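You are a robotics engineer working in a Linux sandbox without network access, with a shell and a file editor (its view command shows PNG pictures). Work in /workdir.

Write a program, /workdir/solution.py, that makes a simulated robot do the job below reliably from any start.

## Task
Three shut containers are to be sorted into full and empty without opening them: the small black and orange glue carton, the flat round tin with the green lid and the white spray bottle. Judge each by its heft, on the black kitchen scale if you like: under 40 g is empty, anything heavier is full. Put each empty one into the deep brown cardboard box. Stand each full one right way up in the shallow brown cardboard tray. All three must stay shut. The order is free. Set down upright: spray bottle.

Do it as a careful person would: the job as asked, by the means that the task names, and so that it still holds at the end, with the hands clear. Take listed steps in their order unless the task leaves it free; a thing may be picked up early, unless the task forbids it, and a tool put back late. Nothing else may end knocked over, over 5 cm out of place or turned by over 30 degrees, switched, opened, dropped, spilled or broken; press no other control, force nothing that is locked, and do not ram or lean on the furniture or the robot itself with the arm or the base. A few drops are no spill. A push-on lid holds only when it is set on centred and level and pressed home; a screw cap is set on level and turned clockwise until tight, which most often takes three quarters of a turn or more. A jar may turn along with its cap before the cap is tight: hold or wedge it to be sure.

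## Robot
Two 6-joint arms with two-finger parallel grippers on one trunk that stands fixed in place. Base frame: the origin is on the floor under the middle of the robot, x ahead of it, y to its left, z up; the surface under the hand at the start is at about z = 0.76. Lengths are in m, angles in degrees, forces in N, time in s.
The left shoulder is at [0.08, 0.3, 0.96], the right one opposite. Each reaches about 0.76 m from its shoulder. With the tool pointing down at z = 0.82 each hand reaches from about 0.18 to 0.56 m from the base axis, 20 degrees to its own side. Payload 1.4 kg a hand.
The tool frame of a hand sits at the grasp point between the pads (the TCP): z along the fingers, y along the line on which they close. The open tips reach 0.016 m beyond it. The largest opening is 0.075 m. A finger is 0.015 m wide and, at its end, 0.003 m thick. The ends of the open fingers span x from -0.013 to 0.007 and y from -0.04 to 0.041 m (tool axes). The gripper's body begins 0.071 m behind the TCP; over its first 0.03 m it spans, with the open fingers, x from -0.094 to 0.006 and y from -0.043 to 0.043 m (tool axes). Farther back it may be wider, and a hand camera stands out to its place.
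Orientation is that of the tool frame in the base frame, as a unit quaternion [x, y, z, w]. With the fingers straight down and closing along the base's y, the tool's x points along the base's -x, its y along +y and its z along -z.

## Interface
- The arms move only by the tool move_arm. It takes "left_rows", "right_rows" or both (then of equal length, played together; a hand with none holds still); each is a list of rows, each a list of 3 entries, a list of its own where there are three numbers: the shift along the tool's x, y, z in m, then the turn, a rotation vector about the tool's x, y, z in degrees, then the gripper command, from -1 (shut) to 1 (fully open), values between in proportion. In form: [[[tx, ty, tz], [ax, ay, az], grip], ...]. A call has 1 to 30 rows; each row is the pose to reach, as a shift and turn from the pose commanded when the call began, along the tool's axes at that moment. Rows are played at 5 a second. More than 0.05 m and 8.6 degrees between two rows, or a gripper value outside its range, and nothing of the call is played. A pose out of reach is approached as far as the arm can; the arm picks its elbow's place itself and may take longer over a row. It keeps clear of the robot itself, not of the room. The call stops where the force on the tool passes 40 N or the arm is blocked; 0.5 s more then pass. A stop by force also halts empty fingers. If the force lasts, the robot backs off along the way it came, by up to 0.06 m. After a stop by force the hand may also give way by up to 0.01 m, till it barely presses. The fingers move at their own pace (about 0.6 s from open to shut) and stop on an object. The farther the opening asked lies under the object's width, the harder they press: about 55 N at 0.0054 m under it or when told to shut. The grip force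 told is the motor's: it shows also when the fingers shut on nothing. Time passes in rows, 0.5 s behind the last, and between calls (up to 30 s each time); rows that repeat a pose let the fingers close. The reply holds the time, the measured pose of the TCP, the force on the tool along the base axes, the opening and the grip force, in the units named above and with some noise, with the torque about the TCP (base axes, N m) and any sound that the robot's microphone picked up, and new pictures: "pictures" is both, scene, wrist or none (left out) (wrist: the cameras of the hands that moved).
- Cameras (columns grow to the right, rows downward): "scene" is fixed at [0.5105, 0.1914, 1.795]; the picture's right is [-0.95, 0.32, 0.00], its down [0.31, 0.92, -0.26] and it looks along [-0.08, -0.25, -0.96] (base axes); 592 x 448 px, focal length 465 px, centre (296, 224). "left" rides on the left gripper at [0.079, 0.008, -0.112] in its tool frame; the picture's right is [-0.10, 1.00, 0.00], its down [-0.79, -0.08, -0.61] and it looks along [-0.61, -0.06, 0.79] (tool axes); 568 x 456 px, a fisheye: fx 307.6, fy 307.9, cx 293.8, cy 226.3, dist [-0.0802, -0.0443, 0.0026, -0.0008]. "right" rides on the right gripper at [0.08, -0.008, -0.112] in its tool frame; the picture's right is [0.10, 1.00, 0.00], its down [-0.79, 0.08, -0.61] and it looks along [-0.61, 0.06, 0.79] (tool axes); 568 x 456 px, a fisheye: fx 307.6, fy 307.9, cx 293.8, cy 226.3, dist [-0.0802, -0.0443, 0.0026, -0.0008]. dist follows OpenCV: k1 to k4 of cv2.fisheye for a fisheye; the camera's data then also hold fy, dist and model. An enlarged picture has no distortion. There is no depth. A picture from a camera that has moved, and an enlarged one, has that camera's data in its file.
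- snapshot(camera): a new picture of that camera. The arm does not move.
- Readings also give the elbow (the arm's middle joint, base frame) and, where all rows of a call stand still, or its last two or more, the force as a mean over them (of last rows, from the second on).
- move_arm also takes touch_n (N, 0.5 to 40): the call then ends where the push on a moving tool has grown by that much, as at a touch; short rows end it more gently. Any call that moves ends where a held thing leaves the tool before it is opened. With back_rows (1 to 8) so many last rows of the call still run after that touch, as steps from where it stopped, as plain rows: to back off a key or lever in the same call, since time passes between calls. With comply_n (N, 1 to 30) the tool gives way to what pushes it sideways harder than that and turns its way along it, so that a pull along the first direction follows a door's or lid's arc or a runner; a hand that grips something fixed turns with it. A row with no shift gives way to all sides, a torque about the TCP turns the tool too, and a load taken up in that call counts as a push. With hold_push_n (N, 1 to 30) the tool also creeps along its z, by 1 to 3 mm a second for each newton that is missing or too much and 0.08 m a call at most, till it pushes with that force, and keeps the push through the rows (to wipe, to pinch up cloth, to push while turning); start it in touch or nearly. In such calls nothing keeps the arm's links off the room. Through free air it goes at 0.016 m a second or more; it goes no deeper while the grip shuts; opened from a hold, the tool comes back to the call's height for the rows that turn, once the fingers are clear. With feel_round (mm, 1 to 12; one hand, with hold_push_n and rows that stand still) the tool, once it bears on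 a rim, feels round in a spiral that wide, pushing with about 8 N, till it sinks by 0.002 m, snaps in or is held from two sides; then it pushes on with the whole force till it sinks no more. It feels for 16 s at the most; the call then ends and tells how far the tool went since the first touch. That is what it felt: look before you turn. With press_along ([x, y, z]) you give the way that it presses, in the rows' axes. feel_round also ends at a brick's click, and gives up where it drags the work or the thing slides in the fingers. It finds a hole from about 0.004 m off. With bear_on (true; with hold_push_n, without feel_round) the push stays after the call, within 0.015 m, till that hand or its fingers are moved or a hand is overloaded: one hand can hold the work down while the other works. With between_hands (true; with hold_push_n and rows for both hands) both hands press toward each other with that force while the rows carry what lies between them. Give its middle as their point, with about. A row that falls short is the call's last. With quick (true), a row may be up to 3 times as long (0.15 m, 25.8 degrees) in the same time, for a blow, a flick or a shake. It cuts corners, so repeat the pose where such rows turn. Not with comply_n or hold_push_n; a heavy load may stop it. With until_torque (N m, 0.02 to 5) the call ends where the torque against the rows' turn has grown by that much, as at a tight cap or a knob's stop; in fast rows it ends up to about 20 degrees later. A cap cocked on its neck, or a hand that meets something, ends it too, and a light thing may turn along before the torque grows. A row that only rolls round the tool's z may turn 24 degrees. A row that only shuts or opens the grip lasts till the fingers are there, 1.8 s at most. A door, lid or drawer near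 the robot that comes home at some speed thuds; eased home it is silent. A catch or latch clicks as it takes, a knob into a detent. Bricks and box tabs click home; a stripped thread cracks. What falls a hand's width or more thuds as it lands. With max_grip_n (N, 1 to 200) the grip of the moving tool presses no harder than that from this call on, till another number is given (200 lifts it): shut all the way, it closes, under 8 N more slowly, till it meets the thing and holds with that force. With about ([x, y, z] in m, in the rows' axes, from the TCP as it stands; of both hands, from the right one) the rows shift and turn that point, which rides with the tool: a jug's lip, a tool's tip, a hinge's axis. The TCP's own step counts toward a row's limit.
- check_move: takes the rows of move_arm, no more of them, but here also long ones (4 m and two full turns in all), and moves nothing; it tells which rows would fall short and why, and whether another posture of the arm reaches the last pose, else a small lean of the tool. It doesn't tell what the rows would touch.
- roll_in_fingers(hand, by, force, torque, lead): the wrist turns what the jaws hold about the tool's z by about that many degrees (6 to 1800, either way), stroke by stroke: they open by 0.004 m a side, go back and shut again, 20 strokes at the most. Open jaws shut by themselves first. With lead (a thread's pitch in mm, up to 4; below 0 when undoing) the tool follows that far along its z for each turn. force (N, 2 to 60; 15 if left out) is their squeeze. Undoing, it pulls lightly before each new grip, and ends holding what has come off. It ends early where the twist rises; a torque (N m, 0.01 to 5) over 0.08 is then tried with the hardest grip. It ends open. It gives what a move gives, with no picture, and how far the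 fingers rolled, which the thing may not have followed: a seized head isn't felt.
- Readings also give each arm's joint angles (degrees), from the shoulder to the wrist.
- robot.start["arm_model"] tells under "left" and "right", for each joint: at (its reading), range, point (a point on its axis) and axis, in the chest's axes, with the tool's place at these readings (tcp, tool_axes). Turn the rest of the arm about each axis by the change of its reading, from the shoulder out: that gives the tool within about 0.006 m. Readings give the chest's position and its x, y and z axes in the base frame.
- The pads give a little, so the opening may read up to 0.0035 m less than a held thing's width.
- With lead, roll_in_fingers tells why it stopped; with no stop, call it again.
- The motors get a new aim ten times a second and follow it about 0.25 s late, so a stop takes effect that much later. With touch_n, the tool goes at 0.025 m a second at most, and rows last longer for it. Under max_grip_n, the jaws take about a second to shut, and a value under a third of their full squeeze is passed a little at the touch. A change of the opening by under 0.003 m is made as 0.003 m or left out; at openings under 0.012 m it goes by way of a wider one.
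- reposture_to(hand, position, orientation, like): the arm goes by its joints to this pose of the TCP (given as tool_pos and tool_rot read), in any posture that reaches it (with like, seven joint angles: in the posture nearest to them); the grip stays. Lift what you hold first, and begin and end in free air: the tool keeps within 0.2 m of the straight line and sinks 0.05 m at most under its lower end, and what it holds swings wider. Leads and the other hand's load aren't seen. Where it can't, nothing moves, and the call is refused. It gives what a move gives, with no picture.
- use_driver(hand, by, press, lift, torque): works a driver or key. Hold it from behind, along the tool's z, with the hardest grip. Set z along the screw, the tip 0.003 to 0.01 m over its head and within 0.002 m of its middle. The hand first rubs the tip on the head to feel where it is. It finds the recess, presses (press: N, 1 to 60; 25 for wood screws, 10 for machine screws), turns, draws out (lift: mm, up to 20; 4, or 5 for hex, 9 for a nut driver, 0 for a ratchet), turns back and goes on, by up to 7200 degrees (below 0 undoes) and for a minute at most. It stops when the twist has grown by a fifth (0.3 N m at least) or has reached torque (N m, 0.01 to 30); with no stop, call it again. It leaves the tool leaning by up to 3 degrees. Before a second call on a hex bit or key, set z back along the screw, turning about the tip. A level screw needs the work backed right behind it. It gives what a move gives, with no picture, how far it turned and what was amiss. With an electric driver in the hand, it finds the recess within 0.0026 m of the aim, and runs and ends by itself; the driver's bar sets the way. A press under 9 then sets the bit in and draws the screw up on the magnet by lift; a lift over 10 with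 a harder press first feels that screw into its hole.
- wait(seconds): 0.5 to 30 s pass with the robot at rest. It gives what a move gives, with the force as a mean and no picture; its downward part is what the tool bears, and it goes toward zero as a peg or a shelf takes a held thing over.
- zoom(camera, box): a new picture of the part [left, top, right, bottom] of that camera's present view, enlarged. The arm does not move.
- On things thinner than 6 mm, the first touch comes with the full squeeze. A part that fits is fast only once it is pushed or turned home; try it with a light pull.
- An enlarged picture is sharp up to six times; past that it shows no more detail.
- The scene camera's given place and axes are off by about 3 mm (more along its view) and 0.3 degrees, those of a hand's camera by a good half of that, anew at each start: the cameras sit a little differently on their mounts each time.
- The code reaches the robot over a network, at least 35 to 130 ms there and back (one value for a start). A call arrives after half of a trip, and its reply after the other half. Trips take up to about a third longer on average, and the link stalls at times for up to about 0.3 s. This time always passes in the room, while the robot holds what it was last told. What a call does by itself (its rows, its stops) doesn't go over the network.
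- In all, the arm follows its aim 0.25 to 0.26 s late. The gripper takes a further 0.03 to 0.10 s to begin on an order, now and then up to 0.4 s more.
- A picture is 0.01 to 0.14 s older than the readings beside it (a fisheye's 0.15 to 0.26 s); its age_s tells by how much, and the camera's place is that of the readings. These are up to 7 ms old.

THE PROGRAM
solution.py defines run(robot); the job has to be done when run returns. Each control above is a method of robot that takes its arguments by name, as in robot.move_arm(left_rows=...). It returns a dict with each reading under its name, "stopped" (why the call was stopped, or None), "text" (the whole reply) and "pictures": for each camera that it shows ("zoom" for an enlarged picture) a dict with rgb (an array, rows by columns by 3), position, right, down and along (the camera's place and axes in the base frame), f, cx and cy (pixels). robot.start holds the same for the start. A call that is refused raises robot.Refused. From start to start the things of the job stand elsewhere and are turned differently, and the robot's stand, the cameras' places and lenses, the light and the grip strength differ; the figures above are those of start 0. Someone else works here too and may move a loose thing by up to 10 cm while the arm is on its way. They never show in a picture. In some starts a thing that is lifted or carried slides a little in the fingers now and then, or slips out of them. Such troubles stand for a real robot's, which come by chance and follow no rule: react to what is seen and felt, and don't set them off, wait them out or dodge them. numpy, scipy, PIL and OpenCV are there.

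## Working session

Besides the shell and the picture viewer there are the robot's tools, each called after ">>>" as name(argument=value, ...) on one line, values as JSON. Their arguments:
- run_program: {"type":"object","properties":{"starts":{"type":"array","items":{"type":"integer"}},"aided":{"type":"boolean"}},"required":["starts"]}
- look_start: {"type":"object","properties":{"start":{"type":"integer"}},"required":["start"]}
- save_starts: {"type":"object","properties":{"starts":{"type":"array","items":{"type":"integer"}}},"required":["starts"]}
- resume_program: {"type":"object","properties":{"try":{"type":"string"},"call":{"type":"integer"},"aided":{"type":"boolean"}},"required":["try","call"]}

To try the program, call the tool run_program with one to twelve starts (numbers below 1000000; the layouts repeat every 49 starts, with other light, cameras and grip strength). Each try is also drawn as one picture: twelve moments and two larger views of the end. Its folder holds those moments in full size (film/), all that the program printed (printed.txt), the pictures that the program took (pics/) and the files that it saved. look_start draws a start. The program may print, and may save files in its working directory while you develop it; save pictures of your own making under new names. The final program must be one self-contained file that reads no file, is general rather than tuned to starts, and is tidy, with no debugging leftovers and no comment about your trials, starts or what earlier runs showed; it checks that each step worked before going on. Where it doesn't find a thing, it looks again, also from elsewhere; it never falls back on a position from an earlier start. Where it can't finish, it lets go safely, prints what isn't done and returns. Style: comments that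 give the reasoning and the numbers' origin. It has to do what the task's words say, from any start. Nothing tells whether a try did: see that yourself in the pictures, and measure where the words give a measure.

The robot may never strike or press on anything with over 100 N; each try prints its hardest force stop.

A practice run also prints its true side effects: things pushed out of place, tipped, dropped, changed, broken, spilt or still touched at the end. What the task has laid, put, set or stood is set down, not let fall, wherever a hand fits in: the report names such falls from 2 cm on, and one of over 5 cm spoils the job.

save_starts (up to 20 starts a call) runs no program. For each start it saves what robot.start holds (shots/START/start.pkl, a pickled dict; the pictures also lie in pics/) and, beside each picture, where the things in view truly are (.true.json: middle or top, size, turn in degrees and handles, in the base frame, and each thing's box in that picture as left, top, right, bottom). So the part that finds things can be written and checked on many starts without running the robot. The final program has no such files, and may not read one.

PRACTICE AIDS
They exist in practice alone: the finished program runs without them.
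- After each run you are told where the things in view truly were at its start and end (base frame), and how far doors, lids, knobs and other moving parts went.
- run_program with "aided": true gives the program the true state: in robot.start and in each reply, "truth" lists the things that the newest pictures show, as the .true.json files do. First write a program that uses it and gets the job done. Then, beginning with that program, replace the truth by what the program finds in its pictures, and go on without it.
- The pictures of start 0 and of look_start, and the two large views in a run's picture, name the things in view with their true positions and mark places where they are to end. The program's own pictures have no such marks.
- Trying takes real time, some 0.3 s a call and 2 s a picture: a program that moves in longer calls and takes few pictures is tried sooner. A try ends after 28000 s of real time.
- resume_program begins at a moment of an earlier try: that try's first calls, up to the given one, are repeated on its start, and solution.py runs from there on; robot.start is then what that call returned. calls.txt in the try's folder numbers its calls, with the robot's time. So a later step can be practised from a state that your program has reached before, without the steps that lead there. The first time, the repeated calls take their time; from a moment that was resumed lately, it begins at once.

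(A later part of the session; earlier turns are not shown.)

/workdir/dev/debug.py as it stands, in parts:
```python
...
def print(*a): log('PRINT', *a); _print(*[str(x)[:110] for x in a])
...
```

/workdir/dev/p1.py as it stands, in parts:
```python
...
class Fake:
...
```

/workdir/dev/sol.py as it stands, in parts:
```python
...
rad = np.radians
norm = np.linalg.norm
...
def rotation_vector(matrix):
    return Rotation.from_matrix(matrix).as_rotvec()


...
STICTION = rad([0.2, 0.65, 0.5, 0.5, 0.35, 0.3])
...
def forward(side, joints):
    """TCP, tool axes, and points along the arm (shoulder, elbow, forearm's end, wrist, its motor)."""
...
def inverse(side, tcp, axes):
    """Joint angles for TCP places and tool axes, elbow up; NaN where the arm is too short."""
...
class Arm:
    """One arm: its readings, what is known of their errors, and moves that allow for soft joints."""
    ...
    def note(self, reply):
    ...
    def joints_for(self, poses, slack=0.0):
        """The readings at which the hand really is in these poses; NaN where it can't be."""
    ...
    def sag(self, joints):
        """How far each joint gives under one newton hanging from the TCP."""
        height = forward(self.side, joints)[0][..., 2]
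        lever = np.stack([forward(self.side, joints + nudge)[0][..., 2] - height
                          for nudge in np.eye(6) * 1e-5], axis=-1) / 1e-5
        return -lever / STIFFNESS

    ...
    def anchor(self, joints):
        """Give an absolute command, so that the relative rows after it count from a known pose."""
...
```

>>> run_program(starts=[0,1,2,3,4,5,7,8], aided=true)

```text
start 0: the program ran to its end; ended at 352 s after 171 calls; force stops 0; side effects: spray tipped; carton lid was pushed out of place; picture: runs/015_start0/film.png
truly, at the start (base frame, m): glue box middle [0.405, -0.13, 0.773], turned 92.0 degrees; packing box middle [0.53, -0.27, 0.802], turned 90.0 degrees; needle tin middle [0.6, -0.1, 0.768], turned 90.0 degrees; carton lid top [0.587, 0.18, 0.764], turned -89.0 degrees; spray bottle middle [0.623, 0.0, 0.895], turned 180.0 degrees; glue box flap middle [0.407, -0.18, 0.777], turned to 90.0 degrees (shut 90.0, open 0.0); box lid middle [0.587, 0.18, 0.772], turned -89.0 degrees; kitchen scale middle [0.53, -0.52, 0.769], turned -90.0 degrees; kitchen scale tare button middle [0.444, -0.575, 0.779], slid to -0.0 (shut 0.0, open 0.002); tin lid middle [0.6, -0.1, 0.774], turned 90.0 degrees; mixing cup middle [0.7, 0.25, 0.781], turned 90.0 degrees; slotted base middle [0.72, -0.36, 0.763], turned 94.0 degrees; glue cap middle [0.77, 0.306, 0.771], turned -144.0 degrees; spray bottle trigger middle [0.659, 0.0, 0.985], turned to -0.0 degrees (shut 0.0, open 20.0); napkin holder middle [0.765, -0.125, 0.797], turned 93.0 degrees; napkin holder middle [0.765, 0.125, 0.797], turned 88.0 degrees
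truly, at the end (base frame, m): glue box middle [0.541, -0.523, 0.791], turned 0.0 degrees; packing box middle [0.601, -0.279, 0.802], turned 90.0 degrees; carton lid top [0.59, 0.28, 0.764], turned -95.0 degrees; spray bottle middle [0.468, 0.459, 0.797], turned -132.0 degrees; box lid middle [0.59, 0.28, 0.772], turned -95.0 degrees; spray bottle trigger middle [0.428, 0.548, 0.787], turned to -0.0 degrees (shut 0.0, open 20.0); mixing cup middle [0.7, 0.25, 0.781], turned 90.0 degrees; glue cap middle [0.77, 0.306, 0.771], turned -144.0 degrees; glue tube middle [0.807, 0.325, 0.766], turned -144.0 degrees; brush tin middle [0.72, 0.65, 0.81], turned 90.0 degrees; tumbler middle [0.85, 0.55, 0.806], turned 90.0 degrees; napkin holder middle [0.765, 0.125, 0.797], turned 88.0 degrees
truly, parts that move: glue box flap turns from 90 (shut) to 0 (open) degrees: 90 at the start, 90 to 90 on the way, 90 at the end; kitchen scale tare button slides from 0 (shut) to 2 (open) mm: -0 at the start, -0 to -0 on the way, -0 at the end; spray bottle trigger turns from 0 (shut) to 20 (open) degrees: -0 at the start, -0 to -0 on the way, -0 at the end
The carton weighs 6 g.
Trying again: the left arm was stopped: stopped in row 6 (left hand): the arm was blocked; the commanded pose 
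The bottle weighs about 761 g.
CRASH (points)) > 0.5
            ~~~~~~^^^^^^^^^^^^^^^^^^^^^^^^^^^^^^^^^^^
  File "solution.py", line 291, in sample
    grid = (pixels.reshape(len(pixels), -1, 2) - 0.5).astype(np.float32)
            ~~~~~~~~~~~~~~^^^^^^^^^^^^^^^^^^^^
ValueError: cannot reshape array of size 0 into shape (0,newaxis,2)

calls 171 time 351.5 cpu 39

start 1: the program ran to its end; ended at 430 s after 207 calls; force stops 0; side effects: none; picture: runs/015_start1/film.png
truly, at the start (base frame, m): glue box middle [0.428, 0.083, 0.773], turned -32.0 degrees; packing box middle [0.427, -0.226, 0.802], turned 27.0 degrees; needle tin middle [0.55, -0.05, 0.768], turned 90.0 degrees; carton lid top [0.465, 0.319, 0.764], turned 137.0 degrees; spray bottle middle [0.614, 0.062, 0.895], turned -87.0 degrees; kitchen scale middle [0.48, -0.47, 0.769], turned -90.0 degrees; kitchen scale tare button middle [0.394, -0.525, 0.779], slid to -0.0 (shut 0.0, open 0.002); slotted base middle [0.67, -0.31, 0.763], turned 94.0 degrees; glue box flap middle [0.385, 0.109, 0.777], turned to 90.0 degrees (shut 90.0, open 0.0); tin lid middle [0.55, -0.05, 0.774], turned 90.0 degrees; engraved panel middle [0.708, -0.473, 0.761], turned 96.0 degrees; spray bottle trigger middle [0.612, 0.099, 0.985], turned to -0.0 degrees (shut 0.0, open 20.0); box lid middle [0.465, 0.319, 0.772], turned 137.0 degrees; napkin holder middle [0.715, -0.075, 0.797], turned 93.0 degrees; plain panel middle [0.698, -0.597, 0.761], turned 85.0 degrees
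truly, at the end (base frame, m): glue box middle [0.426, -0.228, 0.777], turned 28.0 degrees; packing box middle [0.427, -0.226, 0.802], turned 27.0 degrees; needle tin middle [0.512, 0.271, 0.771], turned 106.0 degrees; carton lid top [0.465, 0.319, 0.764], turned 137.0 degrees; spray bottle middle [0.424, 0.357, 0.899], turned -14.0 degrees; spray bottle trigger middle [0.388, 0.366, 0.989], turned to -0.0 degrees (shut 0.0, open 20.0)
truly, parts that move: kitchen scale tare button slides from 0 (shut) to 2 (open) mm: -0 at the start, -0 to -0 on the way, -0 at the end; glue box flap turns from 90 (shut) to 0 (open) degrees: 90 at the start, 90 to 90 on the way, 90 at the end; spray bottle trigger turns from 0 (shut) to 20 (open) degrees: -0 at the start, -0 to -0 on the way, -0 at the end
The carton weighs 6 g.
The tin weighs 57 g.
The bottle weighs about 867 g.
All three are sorted.
calls 207 time 428.5 cpu 31

start 2: the program ran to its end; ended at 234 s after 118 calls; force stops 0; side effects: spray tipped; picture: runs/015_start2/film.png
truly, at the start (base frame, m): glue box middle [0.41, 0.055, 0.773], turned -84.0 degrees; packing box middle [0.54, -0.284, 0.802], turned -141.0 degrees; needle tin middle [0.6, -0.1, 0.768], turned 90.0 degrees; carton lid top [0.549, 0.191, 0.764], turned 99.0 degrees; spray bottle middle [0.623, 0.0, 0.895], turned 180.0 degrees; glue box flap middle [0.404, 0.105, 0.777], turned to 90.0 degrees (shut 90.0, open 0.0); box lid middle [0.549, 0.191, 0.772], turned 99.0 degrees; kitchen scale middle [0.53, -0.52, 0.769], turned -90.0 degrees; kitchen scale tare button middle [0.444, -0.575, 0.779], slid to -0.0 (shut 0.0, open 0.002); tin lid middle [0.6, -0.1, 0.774], turned 90.0 degrees; mixing cup middle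 [0.7, 0.25, 0.781], turned 90.0 degrees; slotted base middle [0.72, -0.36, 0.763], turned 94.0 degrees; glue cap middle [0.77, 0.306, 0.771], turned -144.0 degrees; spray bottle trigger middle [0.659, 0.0, 0.985], turned to -0.0 degrees (shut 0.0, open 20.0); napkin holder middle [0.765, 0.125, 0.797], turned 88.0 degrees; napkin holder middle [0.765, -0.125, 0.797], turned 93.0 degrees
truly, at the end (base frame, m): glue box middle [0.435, 0.151, 0.773], turned -80.0 degrees; packing box middle [0.54, -0.284, 0.802], turned -141.0 degrees; carton lid top [0.557, 0.2, 0.764], turned 95.0 degrees; spray bottle middle [0.587, 0.191, 0.806], turned -163.0 degrees; spray bottle trigger middle [0.596, 0.288, 0.801], turned to -0.0 degrees (shut 0.0, open 20.0); box lid middle [0.557, 0.2, 0.772], turned 95.0 degrees; mixing cup middle [0.7, 0.25, 0.781], turned 90.0 degrees; glue box flap middle [0.426, 0.201, 0.777], turned to 90.0 degrees (shut 90.0, open 0.0); glue cap middle [0.77, 0.306, 0.771], turned -144.0 degrees; brush tin middle [0.72, 0.65, 0.81], turned 90.0 degrees; glue tube middle [0.807, 0.325, 0.766], turned -144.0 degrees; tumbler middle [0.85, 0.55, 0.806], turned 90.0 degrees; napkin holder middle [0.765, 0.125, 0.797], turned 88.0 degrees
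truly, parts that move: glue box flap turns from 90 (shut) to 0 (open) degrees: 90 at the start, 90 to 90 on the way, 90 at the end; kitchen scale tare button slides from 0 (shut) to 2 (open) mm: -0 at the start, -0 to -0 on the way, -0 at the end; spray bottle trigger turns from 0 (shut) to 20 (open) degrees: -0 at the start, -0 to -0 on the way, -0 at the end
Trying again: the carton isn't where it was.
Trying again: the bottle has been moved.
Trying again: the left arm was stopped: stopped in row 6 (left hand): the arm was blocked; the commanded pose 
Trying again: the left arm was stopped: stopped in row 7 (left hand): the held thing left the tool; the comman
CRASH (points)) > 0.5
            ~~~~~~^^^^^^^^^^^^^^^^^^^^^^^^^^^^^^^^^^^
  File "solution.py", line 291, in sample
    grid = (pixels.reshape(len(pixels), -1, 2) - 0.5).astype(np.float32)
            ~~~~~~~~~~~~~~^^^^^^^^^^^^^^^^^^^^
ValueError: cannot reshape array of size 0 into shape (0,newaxis,2)

calls 118 time 233.7 cpu 43

start 3: the program ran to its end; ended at 405 s after 205 calls; force stops 0; side effects: spray is still touched; picture: runs/015_start3/film.png
truly, at the start (base frame, m): glue box middle [0.434, -0.01, 0.773], turned -3.0 degrees; packing box middle [0.437, -0.289, 0.802], turned 93.0 degrees; needle tin middle [0.55, -0.1, 0.768], turned 90.0 degrees; carton lid top [0.406, 0.199, 0.764], turned 57.0 degrees; spray bottle middle [0.638, 0.005, 0.895], turned 92.0 degrees; box lid middle [0.406, 0.199, 0.772], turned 57.0 degrees; kitchen scale middle [0.48, -0.52, 0.769], turned -90.0 degrees; tin lid middle [0.55, -0.1, 0.774], turned 90.0 degrees; mixing cup middle [0.65, 0.25, 0.781], turned 90.0 degrees; kitchen scale tare button middle [0.394, -0.575, 0.779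], slid to -0.0 (shut 0.0, open 0.002); slotted base middle [0.67, -0.36, 0.763], turned 94.0 degrees; glue box flap middle [0.384, -0.008, 0.777], turned to 90.0 degrees (shut 90.0, open 0.0); glue cap middle [0.72, 0.306, 0.771], turned -144.0 degrees; napkin holder middle [0.715, 0.125, 0.797], turned 88.0 degrees; napkin holder middle [0.715, -0.125, 0.797], turned 93.0 degrees; spray bottle trigger middle [0.639, -0.032, 0.985], turned to -0.0 degrees (shut 0.0, open 20.0)
truly, at the end (base frame, m): glue box middle [0.436, -0.28, 0.777], turned -87.0 degrees; packing box middle [0.437, -0.289, 0.802], turned 93.0 degrees; carton lid top [0.406, 0.199, 0.764], turned 57.0 degrees; spray bottle middle [0.625, 0.012, 0.897], turned 111.0 degrees; spray bottle trigger middle [0.643, -0.025, 0.985], turned to -0.0 degrees (shut 0.0, open 20.0); napkin holder middle [0.728, 0.0, 0.797], turned 86.0 degrees; napkin holder middle [0.715, -0.125, 0.797], turned 93.0 degrees; napkin holder middle [0.715, 0.125, 0.797], turned 88.0 degrees; napkin holder middle [0.792, -0.127, 0.797], turned 89.0 degrees; napkin holder middle [0.835, -0.021, 0.798], turned 84.0 degrees; napkin holder middle [0.815, 0.107, 0.798], turned 86.0 degrees; paper sheet middle [0.909, 0.023, 0.76], its own corners [[1.018, -0.183, 0.76], [1.004, 0.229, 0.76], [0.769, 0.221, 0.76], [0.82, -0.174, 0.76]], 100% lying open; glue box flap middle [0.433, -0.23, 0.781], turned to 90.0 degrees (shut 90.0, open 0.0); bottle cap middle [0.9, -0.141, 0.768], turned 90.0 degrees; tin lid middle [0.366, 0.142, 0.778], turned 147.0 degrees; box lid middle [0.406, 0.199, 0.772], turned 57.0 degrees
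truly, parts that move: kitchen scale tare button slides from 0 (shut) to 2 (open) mm: -0 at the start, -0 to -0 on the way, -0 at the end; glue box flap turns from 90 (shut) to 0 (open) degrees: 90 at the start, 90 to 90 on the way, 90 at the end; spray bottle trigger turns from 0 (shut) to 20 (open) degrees: -0 at the start, -0 to -0 on the way, -0 at the end
The carton weighs 6 g.
The tin weighs 57 g.
Trying again: the bottle has been moved.
Trying again: the left arm was stopped: stopped in row 6 (left hand): the held thing left the tool; the comman
Trying again: the left arm was stopped: stopped in row 6 (left hand): the arm was blocked; the commanded pose 
Trying again: there is no place for the bottle.
Trying again: there is no place for the bottle.
Trying again: there is no place for the bottle.
Trying again: there is no place for the bottle.
Trying again: there is no place for the bottle.
Trying again: there is no place for the bottle.
Trying again: there is no place for the bottle.
Trying again: there is no place for the bottle.
Trying again: there is no place for the bottle.
Trying again: there is no place for the bottle.
Trying again: there is no place for the bottle.
Trying again: there is no place for the bottle.
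Trying again: there is no place for the bottle.
Trying again: there is no place for the bottle.
Trying again: there is no place for the bottle.
Trying again: there is no place for the bottle.
Trying again: there is no place for the bottle.
Trying again: there is no place for the bottle.
Trying again: there is no place for the bottle.
Trying again: there is no place for the bottle.
Trying again: there is no place for the bottle.
Trying again: there is no place for the bottle.
Trying again: there is no place for the bottle.
Not done: the bottle.
calls 205 time 405.3 cpu 54

start 4: the program ran to its end; ended at 327 s after 161 calls; force stops 0; side effects: spray is still touched; picture: runs/015_start4/film.png
truly, at the start (base frame, m): glue box middle [0.409, -0.004, 0.773], turned 97.0 degrees; packing box middle [0.581, -0.171, 0.802], turned 6.0 degrees; carton lid top [0.505, 0.235, 0.764], turned 104.0 degrees; spray bottle middle [0.682, 0.09, 0.895], turned 78.0 degrees; kitchen scale middle [0.53, -0.47, 0.769], turned -90.0 degrees; kitchen scale tare button middle [0.444, -0.525, 0.779], slid to -0.0 (shut 0.0, open 0.002); glue box flap middle [0.416, -0.054, 0.777], turned to 90.0 degrees (shut 90.0, open 0.0); tin lid middle [0.6, -0.05, 0.774], turned 90.0 degrees; slotted base middle [0.72, -0.31, 0.763], turned 94.0 degrees; box lid middle [0.505, 0.235, 0.772], turned 104.0 degrees; engraved panel middle [0.758, -0.473, 0.761], turned 96.0 degrees; napkin holder middle [0.765, -0.075, 0.797], turned 93.0 degrees
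truly, at the end (base frame, m): glue box middle [0.493, -0.021, 0.773], turned 65.0 degrees; packing box middle [0.581, -0.171, 0.802], turned 6.0 degrees; needle tin middle [0.518, 0.183, 0.772], turned 104.0 degrees; carton lid top [0.505, 0.235, 0.764], turned 104.0 degrees; spray bottle middle [0.68, 0.09, 0.896], turned 58.0 degrees; spray bottle trigger middle [0.664, 0.061, 0.988], turned to -0.0 degrees (shut 0.0, open 20.0); napkin holder middle [0.778, 0.05, 0.797], turned 86.0 degrees; napkin holder middle [0.765, 0.175, 0.797], turned 88.0 degrees; napkin holder middle [0.765, -0.075, 0.797], turned 93.0 degrees; napkin holder middle [0.865, 0.157, 0.798], turned 86.0 degrees; tin lid middle [0.518, 0.183, 0.778], turned 104.0 degrees; napkin holder middle [0.885, 0.029, 0.798], turned 84.0 degrees; mixing cup middle [0.7, 0.3, 0.781], turned 90.0 degrees; napkin holder middle [0.842, -0.077, 0.797], turned 89.0 degrees; box lid middle [0.505, 0.235, 0.772], turned 104.0 degrees; glue box flap middle [0.472, -0.067, 0.777], turned to 90.0 degrees (shut 90.0, open 0.0)
truly, parts that move: kitchen scale tare button slides from 0 (shut) to 2 (open) mm: -0 at the start, -0 to -0 on the way, -0 at the end; glue box flap turns from 90 (shut) to 0 (open) degrees: 90 at the start, 90 to 90 on the way, 90 at the end; spray bottle trigger turns from 0 (shut) to 20 (open) degrees: -0 at the start, -0 to -0 on the way, -0 at the end
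Trying again: the carton isn't where it was.
The tin weighs 57 g.
Trying again: the right arm can't reach along its way.
Trying again: the right arm can't reach along its way.
Trying again: the right arm was stopped: stopped in row 6 (right hand): the arm was blocked; the commanded pos
Trying again: there is no place for the bottle.
Trying again: there is no place for the bottle.
Trying again: there is no place for the bottle.
Trying again: there is no place for the bottle.
Trying again: there is no place for the bottle.
Trying again: there is no place for the bottle.
Trying again: there is no place for the bottle.
Trying again: there is no place for the bottle.
Trying again: there is no place for the bottle.
Trying again: there is no place for the bottle.
Trying again: there is no place for the bottle.
Trying again: there is no place for the bottle.
Trying again: there is no place for the bottle.
Trying again: there is no place for the bottle.
Trying again: there is no place for the bottle.
Trying again: there is no place for the bottle.
Trying again: there is no place for the bottle.
Trying again: there is no place for the bottle.
Trying again: there is no place for the bottle.
Trying again: there is no place for the bottle.
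Trying again: there is no place for the bottle.
Trying again: there is no place for the bottle.
Trying again: there is no place for the bottle.
Not done: the carton, the bottle.
calls 161 time 326.7 cpu 54

start 5: the program ran to its end; ended at 421 s after 220 calls; force stops 0; side effects: none; picture: runs/015_start5/film.png
truly, at the start (base frame, m): glue box middle [0.4, 0.014, 0.773], turned -69.0 degrees; packing box middle [0.475, -0.241, 0.802], turned -4.0 degrees; needle tin middle [0.6, -0.05, 0.768], turned 90.0 degrees; carton lid top [0.506, 0.301, 0.764], turned 49.0 degrees; spray bottle middle [0.674, 0.049, 0.895], turned -162.0 degrees; box lid middle [0.506, 0.301, 0.772], turned 49.0 degrees; kitchen scale middle [0.53, -0.47, 0.769], turned -90.0 degrees; kitchen scale tare button middle [0.444, -0.525, 0.779], slid to -0.0 (shut 0.0, open 0.002); glue box flap middle [0.381, 0.061, 0.777], turned to 90.0 degrees (shut 90.0, open 0.0); mixing cup middle [0.7, 0.3, 0.781], turned 90.0 degrees; tin lid middle [0.6, -0.05, 0.774], turned 90.0 degrees; slotted base middle [0.72, -0.31, 0.763], turned 94.0 degrees; glue cap middle [0.77, 0.356, 0.771], turned -144.0 degrees; napkin holder middle [0.765, 0.175, 0.797], turned 88.0 degrees; spray bottle trigger middle [0.709, 0.06, 0.985], turned to -0.0 degrees (shut 0.0, open 20.0); engraved panel middle [0.758, -0.473, 0.761], turned 96.0 degrees
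truly, at the end (base frame, m): glue box middle [0.496, -0.29, 0.777], turned 175.0 degrees; packing box middle [0.52, -0.289, 0.802], turned -5.0 degrees; carton lid top [0.473, 0.315, 0.764], turned 56.0 degrees; spray bottle middle [0.494, 0.347, 0.899], turned -158.0 degrees
truly, parts that move: kitchen scale tare button slides from 0 (shut) to 2 (open) mm: -0 at the start, -0 to -0 on the way, -0 at the end; glue box flap turns from 90 (shut) to 0 (open) degrees: 90 at the start, 90 to 90 on the way, 90 at the end; spray bottle trigger turns from 0 (shut) to 20 (open) degrees: -0 at the start, -0 to -0 on the way, -0 at the end
The carton weighs 6 g.
The tin weighs 57 g.
The bottle weighs about 777 g.
Trying again: the left arm was stopped: stopped in row 16 (left hand): the arm was blocked; the commanded pose
Trying again: the left arm was stopped: stopped in row 7 (left hand): the arm was blocked; the commanded pose 
Trying again: the left arm finds no way out.
All three are sorted.
calls 220 time 420.3 cpu 36

start 7: the program ran to its end; ended at 402 s after 218 calls; force stops 0; side effects: none; picture: runs/015_start7/film.png
truly, at the start (base frame, m): glue box middle [0.379, 0.043, 0.773], turned -94.0 degrees; packing box middle [0.418, -0.172, 0.802], turned -22.0 degrees; needle tin middle [0.55, 0.0, 0.768], turned 90.0 degrees; carton lid top [0.52, 0.353, 0.764], turned 96.0 degrees; spray bottle middle [0.595, 0.094, 0.895], turned -5.0 degrees; kitchen scale middle [0.48, -0.42, 0.769], turned -90.0 degrees; box lid middle [0.52, 0.353, 0.772], turned 96.0 degrees; kitchen scale tare button middle [0.394, -0.475, 0.779], slid to -0.0 (shut 0.0, open 0.002); glue box flap middle [0.382, 0.093, 0.777], turned to 90.0 degrees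 (shut 90.0, open 0.0); spray bottle trigger middle [0.558, 0.098, 0.985], turned to -0.0 degrees (shut 0.0, open 20.0); mixing cup middle [0.65, 0.35, 0.781], turned 90.0 degrees; slotted base middle [0.67, -0.26, 0.763], turned 94.0 degrees; napkin holder middle [0.715, 0.225, 0.797], turned 88.0 degrees; tin lid middle [0.55, 0.0, 0.774], turned 90.0 degrees; engraved panel middle [0.708, -0.423, 0.761], turned 96.0 degrees; napkin holder middle [0.728, 0.1, 0.797], turned 86.0 degrees
truly, at the end (base frame, m): glue box middle [0.419, -0.175, 0.777], turned 157.0 degrees; packing box middle [0.418, -0.172, 0.802], turned -22.0 degrees; needle tin middle [0.516, 0.406, 0.771], turned 141.0 degrees; carton lid top [0.52, 0.353, 0.764], turned 96.0 degrees; spray bottle middle [0.519, 0.295, 0.899], turned 51.0 degrees
truly, parts that move: kitchen scale tare button slides from 0 (shut) to 2 (open) mm: -0 at the start, -0 to -0 on the way, -0 at the end; glue box flap turns from 90 (shut) to 0 (open) degrees: 90 at the start, 90 to 90 on the way, 90 at the end; spray bottle trigger turns from 0 (shut) to 20 (open) degrees: -0 at the start, -0 to -0 on the way, -0 at the end
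The carton weighs 6 g.
The tin weighs 57 g.
The bottle weighs about 819 g.
All three are sorted.
calls 218 time 401.8 cpu 43

start 8: the program ran to its end; ended at 532 s after 534 calls; force stops 0; side effects: none; picture: runs/015_start8/film.png
truly, at the start (base frame, m): glue box middle [0.37, 0.009, 0.773], turned 21.0 degrees; packing box middle [0.37, -0.187, 0.802], turned 101.0 degrees; needle tin middle [0.5, -0.05, 0.768], turned 90.0 degrees; carton lid top [0.401, 0.263, 0.764], turned 97.0 degrees; spray bottle middle [0.538, 0.112, 0.895], turned -91.0 degrees; kitchen scale middle [0.43, -0.47, 0.769], turned -90.0 degrees; kitchen scale tare button middle [0.344, -0.525, 0.779], slid to -0.0 (shut 0.0, open 0.002); slotted base middle [0.62, -0.31, 0.763], turned 94.0 degrees; tin lid middle [0.5, -0.05, 0.774], turned 90.0 degrees; glue box flap middle [0.323, -0.009, 0.777], turned to 90.0 degrees (shut 90.0, open 0.0); box lid middle [0.401, 0.263, 0.772], turned 97.0 degrees; engraved panel middle [0.658, -0.473, 0.761], turned 96.0 degrees; napkin holder middle [0.665, -0.075, 0.797], turned 93.0 degrees; plain panel middle [0.648, -0.597, 0.761], turned 85.0 degrees; napkin holder middle [0.742, -0.077, 0.797], turned 89.0 degrees
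truly, at the end (base frame, m): glue box middle [0.424, -0.466, 0.791], turned -45.0 degrees; packing box middle [0.361, -0.243, 0.802], turned 101.0 degrees; needle tin middle [0.5, -0.05, 0.768], turned 90.0 degrees; carton lid top [0.401, 0.263, 0.764], turned 97.0 degrees; spray bottle middle [0.538, 0.112, 0.895], turned -91.0 degrees; glue box flap middle [0.388, -0.43, 0.795], turned to 90.0 degrees (shut 90.0, open 0.0); kitchen scale middle [0.43, -0.47, 0.769], turned -90.0 degrees; kitchen scale tare button middle [0.344, -0.525, 0.779], slid to -0.0 (shut 0.0, open 0.002); engraved panel middle [0.658, -0.473, 0.761], turned 96.0 degrees; slotted base middle [0.62, -0.31, 0.763], turned 94.0 degrees; plain panel middle [0.648, -0.597, 0.761], turned 85.0 degrees; wooden letter n middle [0.63, -0.695, 0.761], turned 65.0 degrees; wooden letter k middle [0.65, -0.73, 0.761], turned 110.0 degrees; tin lid middle [0.5, -0.05, 0.774], turned 90.0 degrees
truly, parts that move: kitchen scale tare button slides from 0 (shut) to 2 (open) mm: -0 at the start, -0 to -0 on the way, -0 at the end; glue box flap turns from 90 (shut) to 0 (open) degrees: 90 at the start, 90 to 90 on the way, 90 at the end; spray bottle trigger turns from 0 (shut) to 20 (open) degrees: -0 at the start, -0 to -0 on the way, -0 at the end
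Trying again: the scale's display can't be read.
Trying again: the scale's display can't be read.
Trying again: the scale's display can't be read.
Trying again: the scale's display can't be read.
Trying again: the scale's display can't be read.
Trying again: the scale's display can't be read.
Trying again: the scale's display can't be read.
Trying again: the scale's display can't be read.
Trying again: the scale's display can't be read.
Trying again: the scale's display can't be read.
Trying again: the scale's display can't be read.
Trying again: the scale's display can't be read.
Trying again: the scale's display can't be read.
Trying again: the scale's display can't be read.
Trying again: the scale's display can't be read.
Trying again: the scale's display can't be read.
Trying again: the scale's display can't be read.
Trying again: the scale's display can't be read.
Trying again: the scale's display can't be read.
Trying again: the scale's display can't be read.
Trying again: the scale's display can't be read.
Trying again: the scale's display can't be read.
Trying again: the scale's display can't be read.
Trying again: the scale's display can't be read.
Trying again: the scale's display can't be read.
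Trying again: the scale's display can't be read.
Trying again: the scale's display can't be read.
Trying again: the scale's display can't be read.
Trying again: the scale's display can't be read.
Not done: the carton, the tin, the bottle.
calls 534 time 531.8 cpu 66
```

```bash
cd /workdir; sed -i "s/^def print(\*a): .*/def print(*a): log('PRINT', *a)/" dev/debug.py; for s in 0 2 3 4 5; do echo "== $s"; grep -n -B3 -m1 STOPPED runs/015_start$s/log.txt | cut -c1-620; done; grep -A12 -m1 "TAKE left bottle" runs/015_start0/log.txt | cut -c1-200
```

```text
== 0
63-[ 81 148.1 c 22]    go left [ 621.1   13.5 1019.9    0.7   74.9] miss [ -2.9  -0.4 -14.5  -0.4  -2.1] load 3.0 heft 4.5 gap 23.8
64-[ 82 149.9 c 22]    go left [ 621.1   13.5 1019.9    0.7   74.9] miss [ -2.9   0.6 -15.4  -0.3  -2.1] load 4.5 heft 5.8 gap 23.8
65-[ 83 151.7 c 22]    go left [ 621.1   13.5 1019.9    0.7   74.9] miss [ -2.9   0.5 -15.9  -0.3  -2.2] load 6.0 heft 7.6 gap 23.8
66:[ 84 154.0 c 22] STOPPED time_s: 154.0 | left_tool_pos: [0.6255, 0.004, 0.9996] | left_tool_rot: [-0.001, 0.819, 0.017, 0.573] | left_contact_force: [-1.7, 0.9, -1.0] | left_torque: [-0.12, 0.29, -0.01] | left_finger_gap: 0.0238 | left_gripper_force: 55.1 | left_joint angles: [35.4, 43.6, 0.0, 65.3, 5.7, 124.6, 12.9] | left_elbow: [0.225, 0.1831, 1.151] | right_tool_pos: [0.2046, -0.5067, 1.3122] | right_tool_rot: [0.379, 0.726, -0.265, 0.51] | right_contact_force: [-0.8, 0.2, 0.0] | right_torque: [-0.01, 0.03, 0.01] | right_finger_gap: 0.0749 | r
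== 2
44-[ 73 132.5 c 22]    go left [ 619.7  -12.6 1019.4    2.    75.1] miss [ -2.    0.3 -13.7  -0.   -1.6] load 1.5 heft 2.3 gap 24.0
45-[ 74 134.3 c 22]    go left [ 619.7  -12.6 1019.4    2.    75.1] miss [ -2.    0.2 -14.5  -0.1  -1.8] load 3.0 heft 4.1 gap 24.0
46-[ 75 136.1 c 22]    go left [ 619.7  -12.6 1019.4    2.    75.1] miss [ -2.8   0.  -15.1  -0.3  -2. ] load 4.5 heft 5.8 gap 24.0
47:[ 76 138.3 c 22] STOPPED time_s: 138.3 | left_tool_pos: [0.622, 0.0008, 1.0055] | left_tool_rot: [-0.025, 0.804, 0.01, 0.594] | left_contact_force: [-1.6, 1.4, -1.2] | left_torque: [-0.06, 0.03, -0.07] | left_finger_gap: 0.024 | left_gripper_force: 52.0 | left_joint angles: [36.3, 42.2, 0.0, 68.9, 0.5, 127.1, 14.2] | left_elbow: [0.2191, 0.1829, 1.1561] | right_tool_pos: [0.2038, -0.5054, 1.3107] | right_tool_rot: [0.377, 0.727, -0.265, 0.509] | right_contact_force: [-0.4, -0.3, 1.7] | right_torque: [0.01, 0.04, -0.01] | right_finger_gap: 0.0749
== 3
146-[175 344.8 c 29]    go left [ 645.2   -6.6 1018.3  -75.6   88. ] miss [  0.7   1.  -13.3   0.4  -1.1] load 1.5 heft 2.4 gap 23.9
147-[176 346.6 c 29]    go left [ 645.2   -6.6 1018.3  -75.6   88. ] miss [  0.4   1.6 -14.    0.3  -1.3] load 3.0 heft 4.5 gap 23.9
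148-[177 348.6 c 29]    go left [ 645.2   -6.6 1018.3  -75.6   88. ] miss [ -0.6   0.2 -14.4   0.4  -1.2] load 4.5 heft 5.7 gap 23.9
149:[178 350.6 c 29] STOPPED time_s: 350.6 | left_tool_pos: [0.6333, -0.0177, 1.0964] | left_tool_rot: [0.474, 0.493, -0.378, 0.624] | left_contact_force: [-5.2, 2.0, -0.8] | left_torque: [0.0, 0.0, -0.02] | left_finger_gap: 0.0 | left_gripper_force: 43.7 | left_joint angles: [16.8, 48.8, 0.0, 58.2, -24.0, 31.9, -6.7] | left_elbow: [0.2694, 0.2369, 1.1341] | right_tool_pos: [0.2036, -0.5059, 1.3108] | right_tool_rot: [0.378, 0.726, -0.266, 0.509] | right_contact_force: [0.9, 0.1, -0.6] | right_torque: [-0.03, 0.0, -0.04] | right_finger_gap: 0.0749 | r
== 4
129-[158 320.0 c 36]    go right [ 679.6   95.7 1018.4   57.9   88.1] miss [  1.2  -1.  -13.   -0.1  -1. ] load 0.0 heft 0.2 gap 23.8
130-[159 322.3 c 36]    go right [ 679.6   95.7 1018.4   57.9   88.1] miss [ -0.6  -0.3 -12.2  -0.1  -1.4] load 1.5 heft 2.1 gap 23.8
131-[160 324.3 c 36]    go right [ 679.6   95.7 1018.4   57.9   88.1] miss [ -0.4  -2.1 -12.9  -0.2  -1.8] load 3.0 heft 4.0 gap 23.8
132:[161 326.7 c 36] STOPPED time_s: 326.7 | left_tool_pos: [0.2038, 0.5062, 1.3103] | left_tool_rot: [-0.378, 0.726, 0.265, 0.509] | left_contact_force: [0.1, 1.1, 2.1] | left_torque: [-0.01, -0.02, 0.0] | left_finger_gap: 0.0749 | left_gripper_force: 0.0 | left_joint angles: [-55.1, -20.3, 0.0, 60.5, 69.7, 89.9, 0.0] | left_elbow: [0.019, 0.2411, 1.208] | right_tool_pos: [0.6786, 0.0931, 1.0247] | right_tool_rot: [-0.355, 0.635, 0.32, 0.607] | right_contact_force: [2.3, 1.0, -0.3] | right_torque: [-0.17, 0.0, -0.06] | right_finger_gap: 0.0238 | righ
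== 5
167-[192 363.0 c 33]    go left [ 683.    53.3 1031.1   17.    74.8] miss [-0.3  0.1 -0.4 -0.  -0.1] load 7.5 heft 7.6 gap 23.9
168-[192 363.0 c 33] PRINT The bottle weighs about 777 g.
169-[192 363.0 c 33] DELIVER tray [ 540.4  339.4 1010.1   18.8   74.8] height 52 care 1 0.01
170:[194 371.4 c 33] STOPPED time_s: 371.4 | left_tool_pos: [0.5183, 0.3373, 1.0361] | left_tool_rot: [-0.098, 0.824, 0.096, 0.55] | left_contact_force: [0.1, 0.4, -3.4] | left_torque: [0.0, -0.13, 0.05] | left_finger_gap: 0.0239 | left_gripper_force: 51.9 | left_joint angles: [0.8, -1.5, 0.0, 117.9, -3.3, 106.1, 3.6] | left_elbow: [0.0729, 0.2999, 1.224] | right_tool_pos: [0.2036, -0.506, 1.3092] | right_tool_rot: [0.381, 0.726, -0.264, 0.508] | right_contact_force: [0.7, 0.0, 0.5] | right_torque: [0.01, -0.03, 0.03] | right_finger_gap: 0.075 | right
[ 69 121.1 c 21] TAKE left bottle [ 614.9    3.8 1004.9   -0.4   75. ] gap 0.075 cost 0.3 care 1 0.01 skew -180
[ 72 132.0 c 22] look left bottle dpose [ 3.4 -2.2  2.7 -0.3 -0.2] dthing [5.9 8.3] bottle:0.65/0.53 bottle[622.3  12.2 760. ]@179 err[ 2.3 12.2  0. ]@-1
[ 73 134.1 c 22]    go left [ 548.4   13.2 1024.3   -0.8   75. ] miss [ 0.3 -0.6 -3.3 -0.1 -0.2] load 0.0 heft -0.0 gap 74.9
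[ 74 136.6 c 22]    go left [ 584.6   12.7 1014.6   -0.8   75. ] miss [ 0.1 -0.1  0.   0.1 -0.3] load 0.0 heft 0.5 gap 74.9
[ 75 136.6 c 22] look left bottle dpose [ 0.2 -0.1 -0.7 -0.1  0. ] dthing [0.1 2.4] bottle:0.70/0.58 bottle[622.4  14.5 760. ]@-179 err[ 2.4 14.5  0. ]@1
[ 76 138.5 c 22]    go left [ 584.7   13.9 1014.6    1.    75. ] miss [-0.5  0.6 -0.4 -0.2 -0.2] load 0.0 heft 0.2 gap 74.9
[ 77 140.7 c 22]    go left [ 620.9   14.5 1004.9    1.    75. ] miss [0.2 0.2 0.  0.  0. ] load 0.0 heft -0.1 gap 74.9
[ 78 142.5 c 22]    shut gap 23.8 [ 621.1   13.5 1004.9    0.7   74.9]
[ 79 144.5 c 22]    go left [ 621.1   13.5 1019.9    0.7   74.9] miss [ -2.7  -0.1 -13.   -0.2  -1.8] load 0.0 heft 1.2 gap 23.8
[ 80 146.3 c 22]    go left [ 621.1   13.5 1019.9    0.7   74.9] miss [ -2.4   1.1 -13.7  -0.1  -2. ] load 1.5 heft 2.9 gap 23.8
[ 81 148.1 c 22]    go left [ 621.1   13.5 1019.9    0.7   74.9] miss [ -2.9  -0.4 -14.5  -0.4  -2.1] load 3.0 heft 4.5 gap 23.8
[ 82 149.9 c 22]    go left [ 621.1   13.5 1019.9    0.7   74.9] miss [ -2.9   0.6 -15.4  -0.3  -2.1] load 4.5 heft 5.8 gap 23.8
[ 83 151.7 c 22]    go left [ 621.1   13.5 1019.9    0.7   74.9] miss [ -2.9   0.5 -15.9  -0.3  -2.2] load 6.0 heft 7.6 gap 23.8
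```

```bash
cd /workdir; for s in 0 2 3 4 5; do grep -h STOPPED runs/015_start$s/calls.txt | head -2; done; ls runs/015_start0 | head -5; grep -n -i "stopped\|blocked" runs/015_start0/calls.txt runs/015_start0/printed.txt | cut -c1-500 | head; sed -n '83,86p' runs/015_start0/calls.txt | cut -c1-900; grep -h "PRINT Trying" runs/015_start[0235]/log.txt | sort -u -k7 | cut -c1-400 | head -12
```

```text
calls.txt
film
film.png
log.txt
o021_scene.jpg
runs/015_start0/printed.txt:2:Trying again: the left arm was stopped: stopped in row 6 (left hand): the arm was blocked; the commanded pose 
83 151.7 s move_arm
84 154.0 s move_arm
85 160.7 s move_arm
86 160.8 s snapshot
[ 54  98.4 c 20] PRINT Trying again: the bottle has been moved.
[ 45  76.7 c 17] PRINT Trying again: the carton isn't where it was.
[ 84 154.0 c 22] PRINT Trying again: the left arm was stopped: stopped in row 6 (left hand): the arm was blocked; the commanded pose is now the measured one.
[ 77 140.7 c 22] PRINT Trying again: the left arm was stopped: stopped in row 7 (left hand): the held thing left the tool; the commanded pose is now the measured one.
[158 311.1 c 27] PRINT Trying again: the bottle has been moved.
[215 412.6 c 35] PRINT Trying again: the left arm finds no way out.
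[194 371.4 c 33] PRINT Trying again: the left arm was stopped: stopped in row 16 (left hand): the arm was blocked; the commanded pose is now the measured one.
[205 405.3 c 31] PRINT Trying again: the left arm was stopped: stopped in row 6 (left hand): the arm was blocked; the commanded pose is now the measured one.
[178 350.6 c 29] PRINT Trying again: the left arm was stopped: stopped in row 6 (left hand): the held thing left the tool; the commanded pose is now the measured one.
[198 379.2 c 33] PRINT Trying again: the left arm was stopped: stopped in row 7 (left hand): the arm was blocked; the commanded pose is now the measured one.
[205 405.3 c 32] PRINT Trying again: there is no place for the bottle.
```

```bash
cd /workdir; python3 - <<'E'
import sys; sys.path.insert(0,'dev')
from p1 import *
np.set_printoptions(precision=1,suppress=True,linewidth=200)
f=Fake(0)
def dev(n,q,load,up,tag):
    a=Arm(f,n); q=rad(q); p,R,_=forward(a.side,q)
    q2=inverse(a.side,p+[0,0,up],R); q2=q2+STICTION*np.sign(q2-q)-load*a.sag(q2)
    p2,R2,_=forward(a.side,q2); print(tag,load,'mm',norm(p2-p).round(4)*1000,'deg',np.degrees(norm(rotation_vector(R2@R.T))).round(1),'dq',np.degrees(q2-q))
dev('left',[35.4,43.6,65.3,5.7,124.6,12.9],6,.016+.006,'0 ok')
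dev('left',[35.4,43.6,65.3,5.7,124.6,12.9],7.5,.016+.006,'0 stop')
dev('left',[36.3,42.2,68.9,.5,127.1,14.2],4.5,.015+.0045,'2 ok')
dev('left',[36.3,42.2,68.9,.5,127.1,14.2],6,.015+.0045,'2 stop')
dev('left',[0.8,-1.5,117.9,-3.3,106.1,3.6],7.6,0,'5 stop moving')
a=Arm(f,'right'); q=np.degrees(a.joints_for(np.r_[.6786,.0931,1.02,rad(57.9),rad(88)]))
dev('right',q,3,.013+.003,'4 ok'); dev('right',q,4.5,.013+.003,'4 stop')
a=Arm(f,'left'); q=np.degrees(a.joints_for(np.r_[.683,.053,1.03,rad(17),rad(75)]))
dev('left',q,7.5,0,'5 ok')
E
grep -A32 "TAKE left bottle" runs/015_start1/log.txt | cut -c1-150 | tail -24;  grep -A32 "TAKE .* bottle" runs/015_start7/log.txt | cut -c1-150 | tail -25;  grep -A32 "TAKE .* bottle" runs/015_start5/log.txt | cut -c1-150 | head -18 | tail -10
```

```text
0 ok 6 mm 95.10000000000001 deg 11.5 dq [ 0.2 -3.6 -6.8 -0.9  1.2  0.3]
0 stop 7.5 mm 111.4 deg 14.2 dq [ 0.2 -4.2 -7.3 -2.4  1.5  0.2]
2 ok 4.5 mm 76.6 deg 8.6 dq [ 0.2 -3.1 -5.5 -0.1  0.5 -0.3]
2 stop 6 mm 92.89999999999999 deg 11.3 dq [ 0.2 -3.8 -6.  -1.7  0.8 -0.3]
5 stop moving 7.6 mm 65.60000000000001 deg 12.7 dq [-0.2 -1.7 -1.9 -9.1  0.7 -0.4]
4 ok 3 mm 50.9 deg 5.4 dq [ 0.2 -0.1 -6.7  1.2  0.3  0.3]
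4 stop 4.5 mm 71.3 deg 8.5 dq [ 0.2 -0.9 -7.2 -0.6  0.3  0.3]
5 ok 7.5 mm 78.7 deg 12.8 dq [ 0.  -3.4 -2.2 -7.2  1.8 -0.3]
[185 382.9 c 30]    shut gap 23.9 [ 610.3   70.5 1006.4  -66.6   75.2]
[186 385.0 c 30]    go left [ 610.3   70.5 1021.4  -66.6   75.2] miss [ -1.8   2.  -12.9   0.3  -1.5] load 0.0 heft 1.5 gap 23.9
[187 386.8 c 30]    go left [ 610.3   70.5 1021.4  -66.6   75.2] miss [ -1.8   1.8 -13.4   0.3  -1.5] load 1.5 heft 2.9 gap 23.9
[188 388.7 c 30]    go left [ 610.3   70.5 1021.4  -66.6   75.2] miss [ -1.6   2.8 -14.    0.6  -1.4] load 3.0 heft 4.1 gap 23.9
[189 390.6 c 30]    go left [ 610.3   70.5 1021.4  -66.6   75.2] miss [ -2.7   1.4 -14.6   0.7  -1.6] load 4.5 heft 6.0 gap 23.9
[190 392.4 c 30]    go left [ 610.3   70.5 1021.4  -66.6   75.2] miss [ -0.8   2.3 -12.8   0.9  -1.5] load 6.0 heft 7.4 gap 23.9
[191 394.4 c 30]    go left [ 610.3   70.5 1021.4  -66.6   75.2] miss [ 2.7  1.2 -2.1  0.7 -0.5] load 7.5 heft 8.2 gap 23.9
[192 396.1 c 30]    go left [ 610.3   70.5 1031.4  -66.6   75.2] miss [ 1.1  0.8 -5.8  0.4 -0.8] load 7.5 heft 8.5 gap 23.9
[192 396.1 c 30] PRINT The bottle weighs about 867 g.
[192 396.1 c 30] DELIVER tray [ 415.9  363.8 1010.4  -13.4   75.2] height 52 care 1 0.01
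[195 404.8 c 30] survey tray:0.86/0.80 box:0.85/1.00 scale:0.92/0.78 bottle:0.70/0.48 carton:0.49/1.00 tin:1.00/1.00
[195 404.8 c 30]       bottle[424.7 362.6 820.4]@-13 err[-1.3  6.3 -4.6]@1
[195 404.8 c 30] SETDOWN [ 415.9  363.8 1010.4  -13.4   75.2] at [ 416.4  364.6 1066.8  -13.4   75.7]
[196 406.8 c 30]    go left [ 415.9  363.8 1066.8  -13.4   75.2] miss [ 0.6 -0.1  0.1  0.1  0.1] load 8.5 heft 8.3 gap 23.9
[197 409.5 c 30]    go left [ 415.9  363.8 1022.4  -13.4   75.2] miss [0.9 1.3 1.7 0.1 0.4] load 8.5 heft 8.0 gap 23.9
[198 411.6 c 30]    go left [ 415.9  363.8 1005.4  -13.4   75.2] miss [1.6 1.1 1.9 0.  0.5] load 8.5 heft 7.9 gap 23.9
[199 415.8 c 30]    go left [ 415.9  363.8 1013.8  -13.4   75.2] miss [-0.7  0.1 -2.8  0.2 -0.5] load 0.0 heft 0.3 gap 23.9
[201 420.4 c 30]    go left [ 344.7  380.3 1030.4  -13.2   74.8] miss [-0.2 -1.6 -1.2  0.1 -0.1] load 0.0 heft 0.2 gap 59.0
[202 420.4 c 31] look left bottle dpose [-0.4 -0.5 -0.8 -0.   0. ] dthing [5.1 0.3] box:0.88/0.17 bottle:0.82/0.62 bottle[428.6 362.2 764. ]@-13 err[1
[207 428.5 c 31]    sightings scene bottle [(1.79, [422.0, 362.0])]
[207 428.5 c 31] survey tray:0.81/0.97 box:0.87/1.00 scale:0.92/0.78 bottle:0.86/1.00 carton:0.47/1.00 tin:1.00/1.00
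[207 428.5 c 31]       bottle[422.3 361.7 764. ]@-14 err[-4.6  5.4  0. ]@-0
[207 428.5 c 31] PRINT All three are sorted.
[207 428.5 c 31] END
[195 356.0 c 42]    go left [ 574.4  101.5 1026.8   -5.3   60. ] miss [ 1.4 -0.8 -0.3 -0.   0.1] load 0.0 heft -0.1 gap 74.8
[196 358.1 c 42]    go left [ 606.7   98.5 1008.1   -5.3   60. ] miss [ 0.3 -0.2 -0.7  0.1  0.1] load 0.0 heft -0.2 gap 74.8
[197 359.9 c 42]    shut gap 24.0 [ 608.4   98.3 1008.6   -5.4   60.2]
[198 361.6 c 42]    go left [ 608.4   98.3 1023.6   -5.4   60.2] miss [ -4.6   1.2 -13.1  -0.   -2. ] load 0.0 heft 1.0 gap 24.0
[199 363.6 c 42]    go left [ 608.4   98.3 1023.6   -5.4   60.2] miss [ -3.4   1.5 -13.7  -0.2  -2. ] load 1.5 heft 2.5 gap 24.0
[200 365.3 c 42]    go left [ 608.4   98.3 1023.6   -5.4   60.2] miss [ -4.5   0.3 -14.6  -0.3  -2.2] load 3.0 heft 4.3 gap 24.0
[201 367.1 c 42]    go left [ 608.4   98.3 1023.6   -5.4   60.2] miss [ -5.7   2.1 -15.6   0.   -2.7] load 4.5 heft 6.4 gap 24.0
[202 368.8 c 42]    go left [ 608.4   98.3 1023.6   -5.4   60.2] miss [-2.9  0.9 -9.5 -0.2 -1.7] load 6.0 heft 7.3 gap 24.0
[203 370.6 c 42]    go left [ 608.4   98.3 1023.6   -5.4   60.2] miss [-0.2 -0.2 -4.7 -0.  -0.6] load 7.5 heft 7.8 gap 24.0
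[204 372.4 c 42]    go left [ 608.4   98.3 1033.6   -5.4   60.2] miss [-1.3  0.4 -5.5  0.1 -0.8] load 7.5 heft 8.0 gap 23.8
[204 372.4 c 42] PRINT The bottle weighs about 819 g.
[204 372.4 c 43] DELIVER tray [ 529.1  306.  1012.6   51.    60.2] height 52 care 1 0.01
[207 380.2 c 43] survey box:0.79/1.00 tray:0.94/0.74 scale:0.89/0.73 bottle:0.36/0.44 carton:0.75/1.00 tin:0.88/0.53
[207 380.2 c 43]       bottle[527.9 305.9 817.5]@51 err[ 7.   8.6 -5.5]@-0
[207 380.2 c 43] SETDOWN [ 529.1  306.  1012.6   51.    60.2] at [ 528.1  306.2 1066.1   51.    60.3]
[208 381.9 c 43]    go left [ 529.1  306.  1066.1   51.    60.2] miss [-1.  -0.   0.  -0.1  0.2] load 8.0 heft 7.7 gap 23.8
[209 384.1 c 43]    go left [ 529.1  306.  1024.6   51.    60.2] miss [-0.2 -0.3 -0.2 -0.   0.1] load 8.0 heft 7.9 gap 23.8
[210 386.2 c 43]    go left [ 529.1  306.  1007.6   51.    60.2] miss [-0.  -0.7  0.8 -0.   0.1] load 8.0 heft 8.0 gap 23.8
[211 389.3 c 43]    go left [ 529.1  306.  1014.5   51.    60.2] miss [-0.6 -0.5 -1.4 -0.3 -0.2] load 0.0 heft 0.3 gap 23.8
[213 393.8 c 43]    go left [ 487.5  255.1 1050.6   50.7   60. ] miss [ 0.   0.6 -1.2  0.  -0.4] load 0.0 heft 0.5 gap 58.7
[214 393.8 c 43] look left bottle dpose [ 0.9  1.1 -0.7  0.1 -0.6] dthing [-1.7 -3.4] bottle:0.76/0.64 bottle[526.6 301.7 764. ]@50 err[5.7 4.4 0. ]@-
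[218 401.8 c 43] survey box:0.80/1.00 tray:0.90/0.95 scale:0.89/0.73 bottle:0.48/1.00 carton:0.74/1.00 tin:0.92/0.77
[218 401.8 c 43]       bottle[526.6 301.7 764. ]@50 err[5.7 4.4 0. ]@-1
[218 401.8 c 43] PRINT All three are sorted.
[218 401.8 c 43] END
[186 352.1 c 33]    go left [ 683.    53.3 1021.1   17.    74.8] miss [ -0.3  -1.2 -13.9  -0.   -0.8] load 0.0 heft 0.0 gap 23.9
[187 354.1 c 33]    go left [ 683.    53.3 1021.1   17.    74.8] miss [ -0.8  -0.  -13.7   0.   -1.1] load 1.5 heft 1.9 gap 23.9
[188 355.9 c 33]    go left [ 683.    53.3 1021.1   17.    74.8] miss [ -2.2   0.4 -13.8  -0.1  -1.5] load 3.0 heft 4.0 gap 23.9
[189 357.6 c 33]    go left [ 683.    53.3 1021.1   17.    74.8] miss [ -3.6   0.2 -14.4  -0.3  -1.7] load 4.5 heft 5.7 gap 23.9
[190 359.4 c 33]    go left [ 683.    53.3 1021.1   17.    74.8] miss [ -2.4   0.3 -13.2  -0.5  -1.6] load 6.0 heft 7.3 gap 23.9
[191 361.4 c 33]    go left [ 683.    53.3 1021.1   17.    74.8] miss [-0.5 -0.9 -5.3 -0.2 -0.4] load 7.5 heft 7.6 gap 23.9
[192 363.0 c 33]    go left [ 683.    53.3 1031.1   17.    74.8] miss [-0.3  0.1 -0.4 -0.  -0.1] load 7.5 heft 7.6 gap 23.9
[192 363.0 c 33] PRINT The bottle weighs about 777 g.
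[192 363.0 c 33] DELIVER tray [ 540.4  339.4 1010.1   18.8   74.8] height 52 care 1 0.01
[194 371.4 c 33] STOPPED time_s: 371.4 | left_tool_pos: [0.5183, 0.3373, 1.0361] | left_tool_rot: [-0.098, 0.824, 0.096, 0.55] | left_contact_force: [
```

```bash
cd /workdir; cat > dev/e1.py <<'E'

np.set_printoptions(precision=1,suppress=True,linewidth=200)
def run(robot):
    a=Arm(robot,'right'); a.grip=-1.0
    q0=a.joints.copy(); a.anchor(q0)
    def cmd(load,n,hold,up=0.0):
        p,R,_=forward(a.side,q0); q=inverse(a.side,p+[0,0,up],R); q=q-load*a.sag(q)
        st=list(np.linspace(a.command,q,n+1)[1:])+[q]*hold
        o,fr,_=forward(a.side,a.command); t,ax,_=forward(a.side,np.array(st))
        rows=[[s.tolist(),np.degrees(r).tolist(),-1] for s,r in zip((t-o)@fr,rotation_vector(fr.T@ax))]
        rep=robot.move_arm(right_rows=rows); a.note(rep); a.command=q
        print(load,n,hold,'lag %.0f %.1f'%(norm(t[-1]-a.tcp)*1000,np.degrees(norm(rotation_vector(ax[-1]@a.axes.T)))),np.degrees(q-a.joints),'z%.0f'%((a.tcp[2]-p[2])*1000),(rep['stopped'] or '')[11:18])
        if rep['stopped']: a.anchor(q0)
        return rep['stopped']
    for load in (3,4,5,6,7):
        if cmd(load,2,12): break
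    for load in (3,4,5,6,7,8,9):
        if cmd(load,2,0): break
    cmd(9,1,3); cmd(9,1,12)
    cmd(0,8,0)
    cmd(8,8,0,.02); cmd(8,1,15,.02); cmd(8,20,0,.04); cmd(8,10,0,.0);cmd(0,8,0)
E
cat dev/sol.py dev/e1.py > solution.py; sed -n '155,160p' runs/015_start4/calls.txt; grep "shut gap 23" runs/015_start4/log.txt
```

```text
155 313.6 s move_arm
156 316.2 s move_arm
157 318.1 s move_arm
158 320.0 s move_arm
159 322.3 s move_arm
160 324.3 s move_arm
[157 318.1 c 36]    shut gap 23.8 [ 679.6   95.7 1003.4   57.9   88.1]
```

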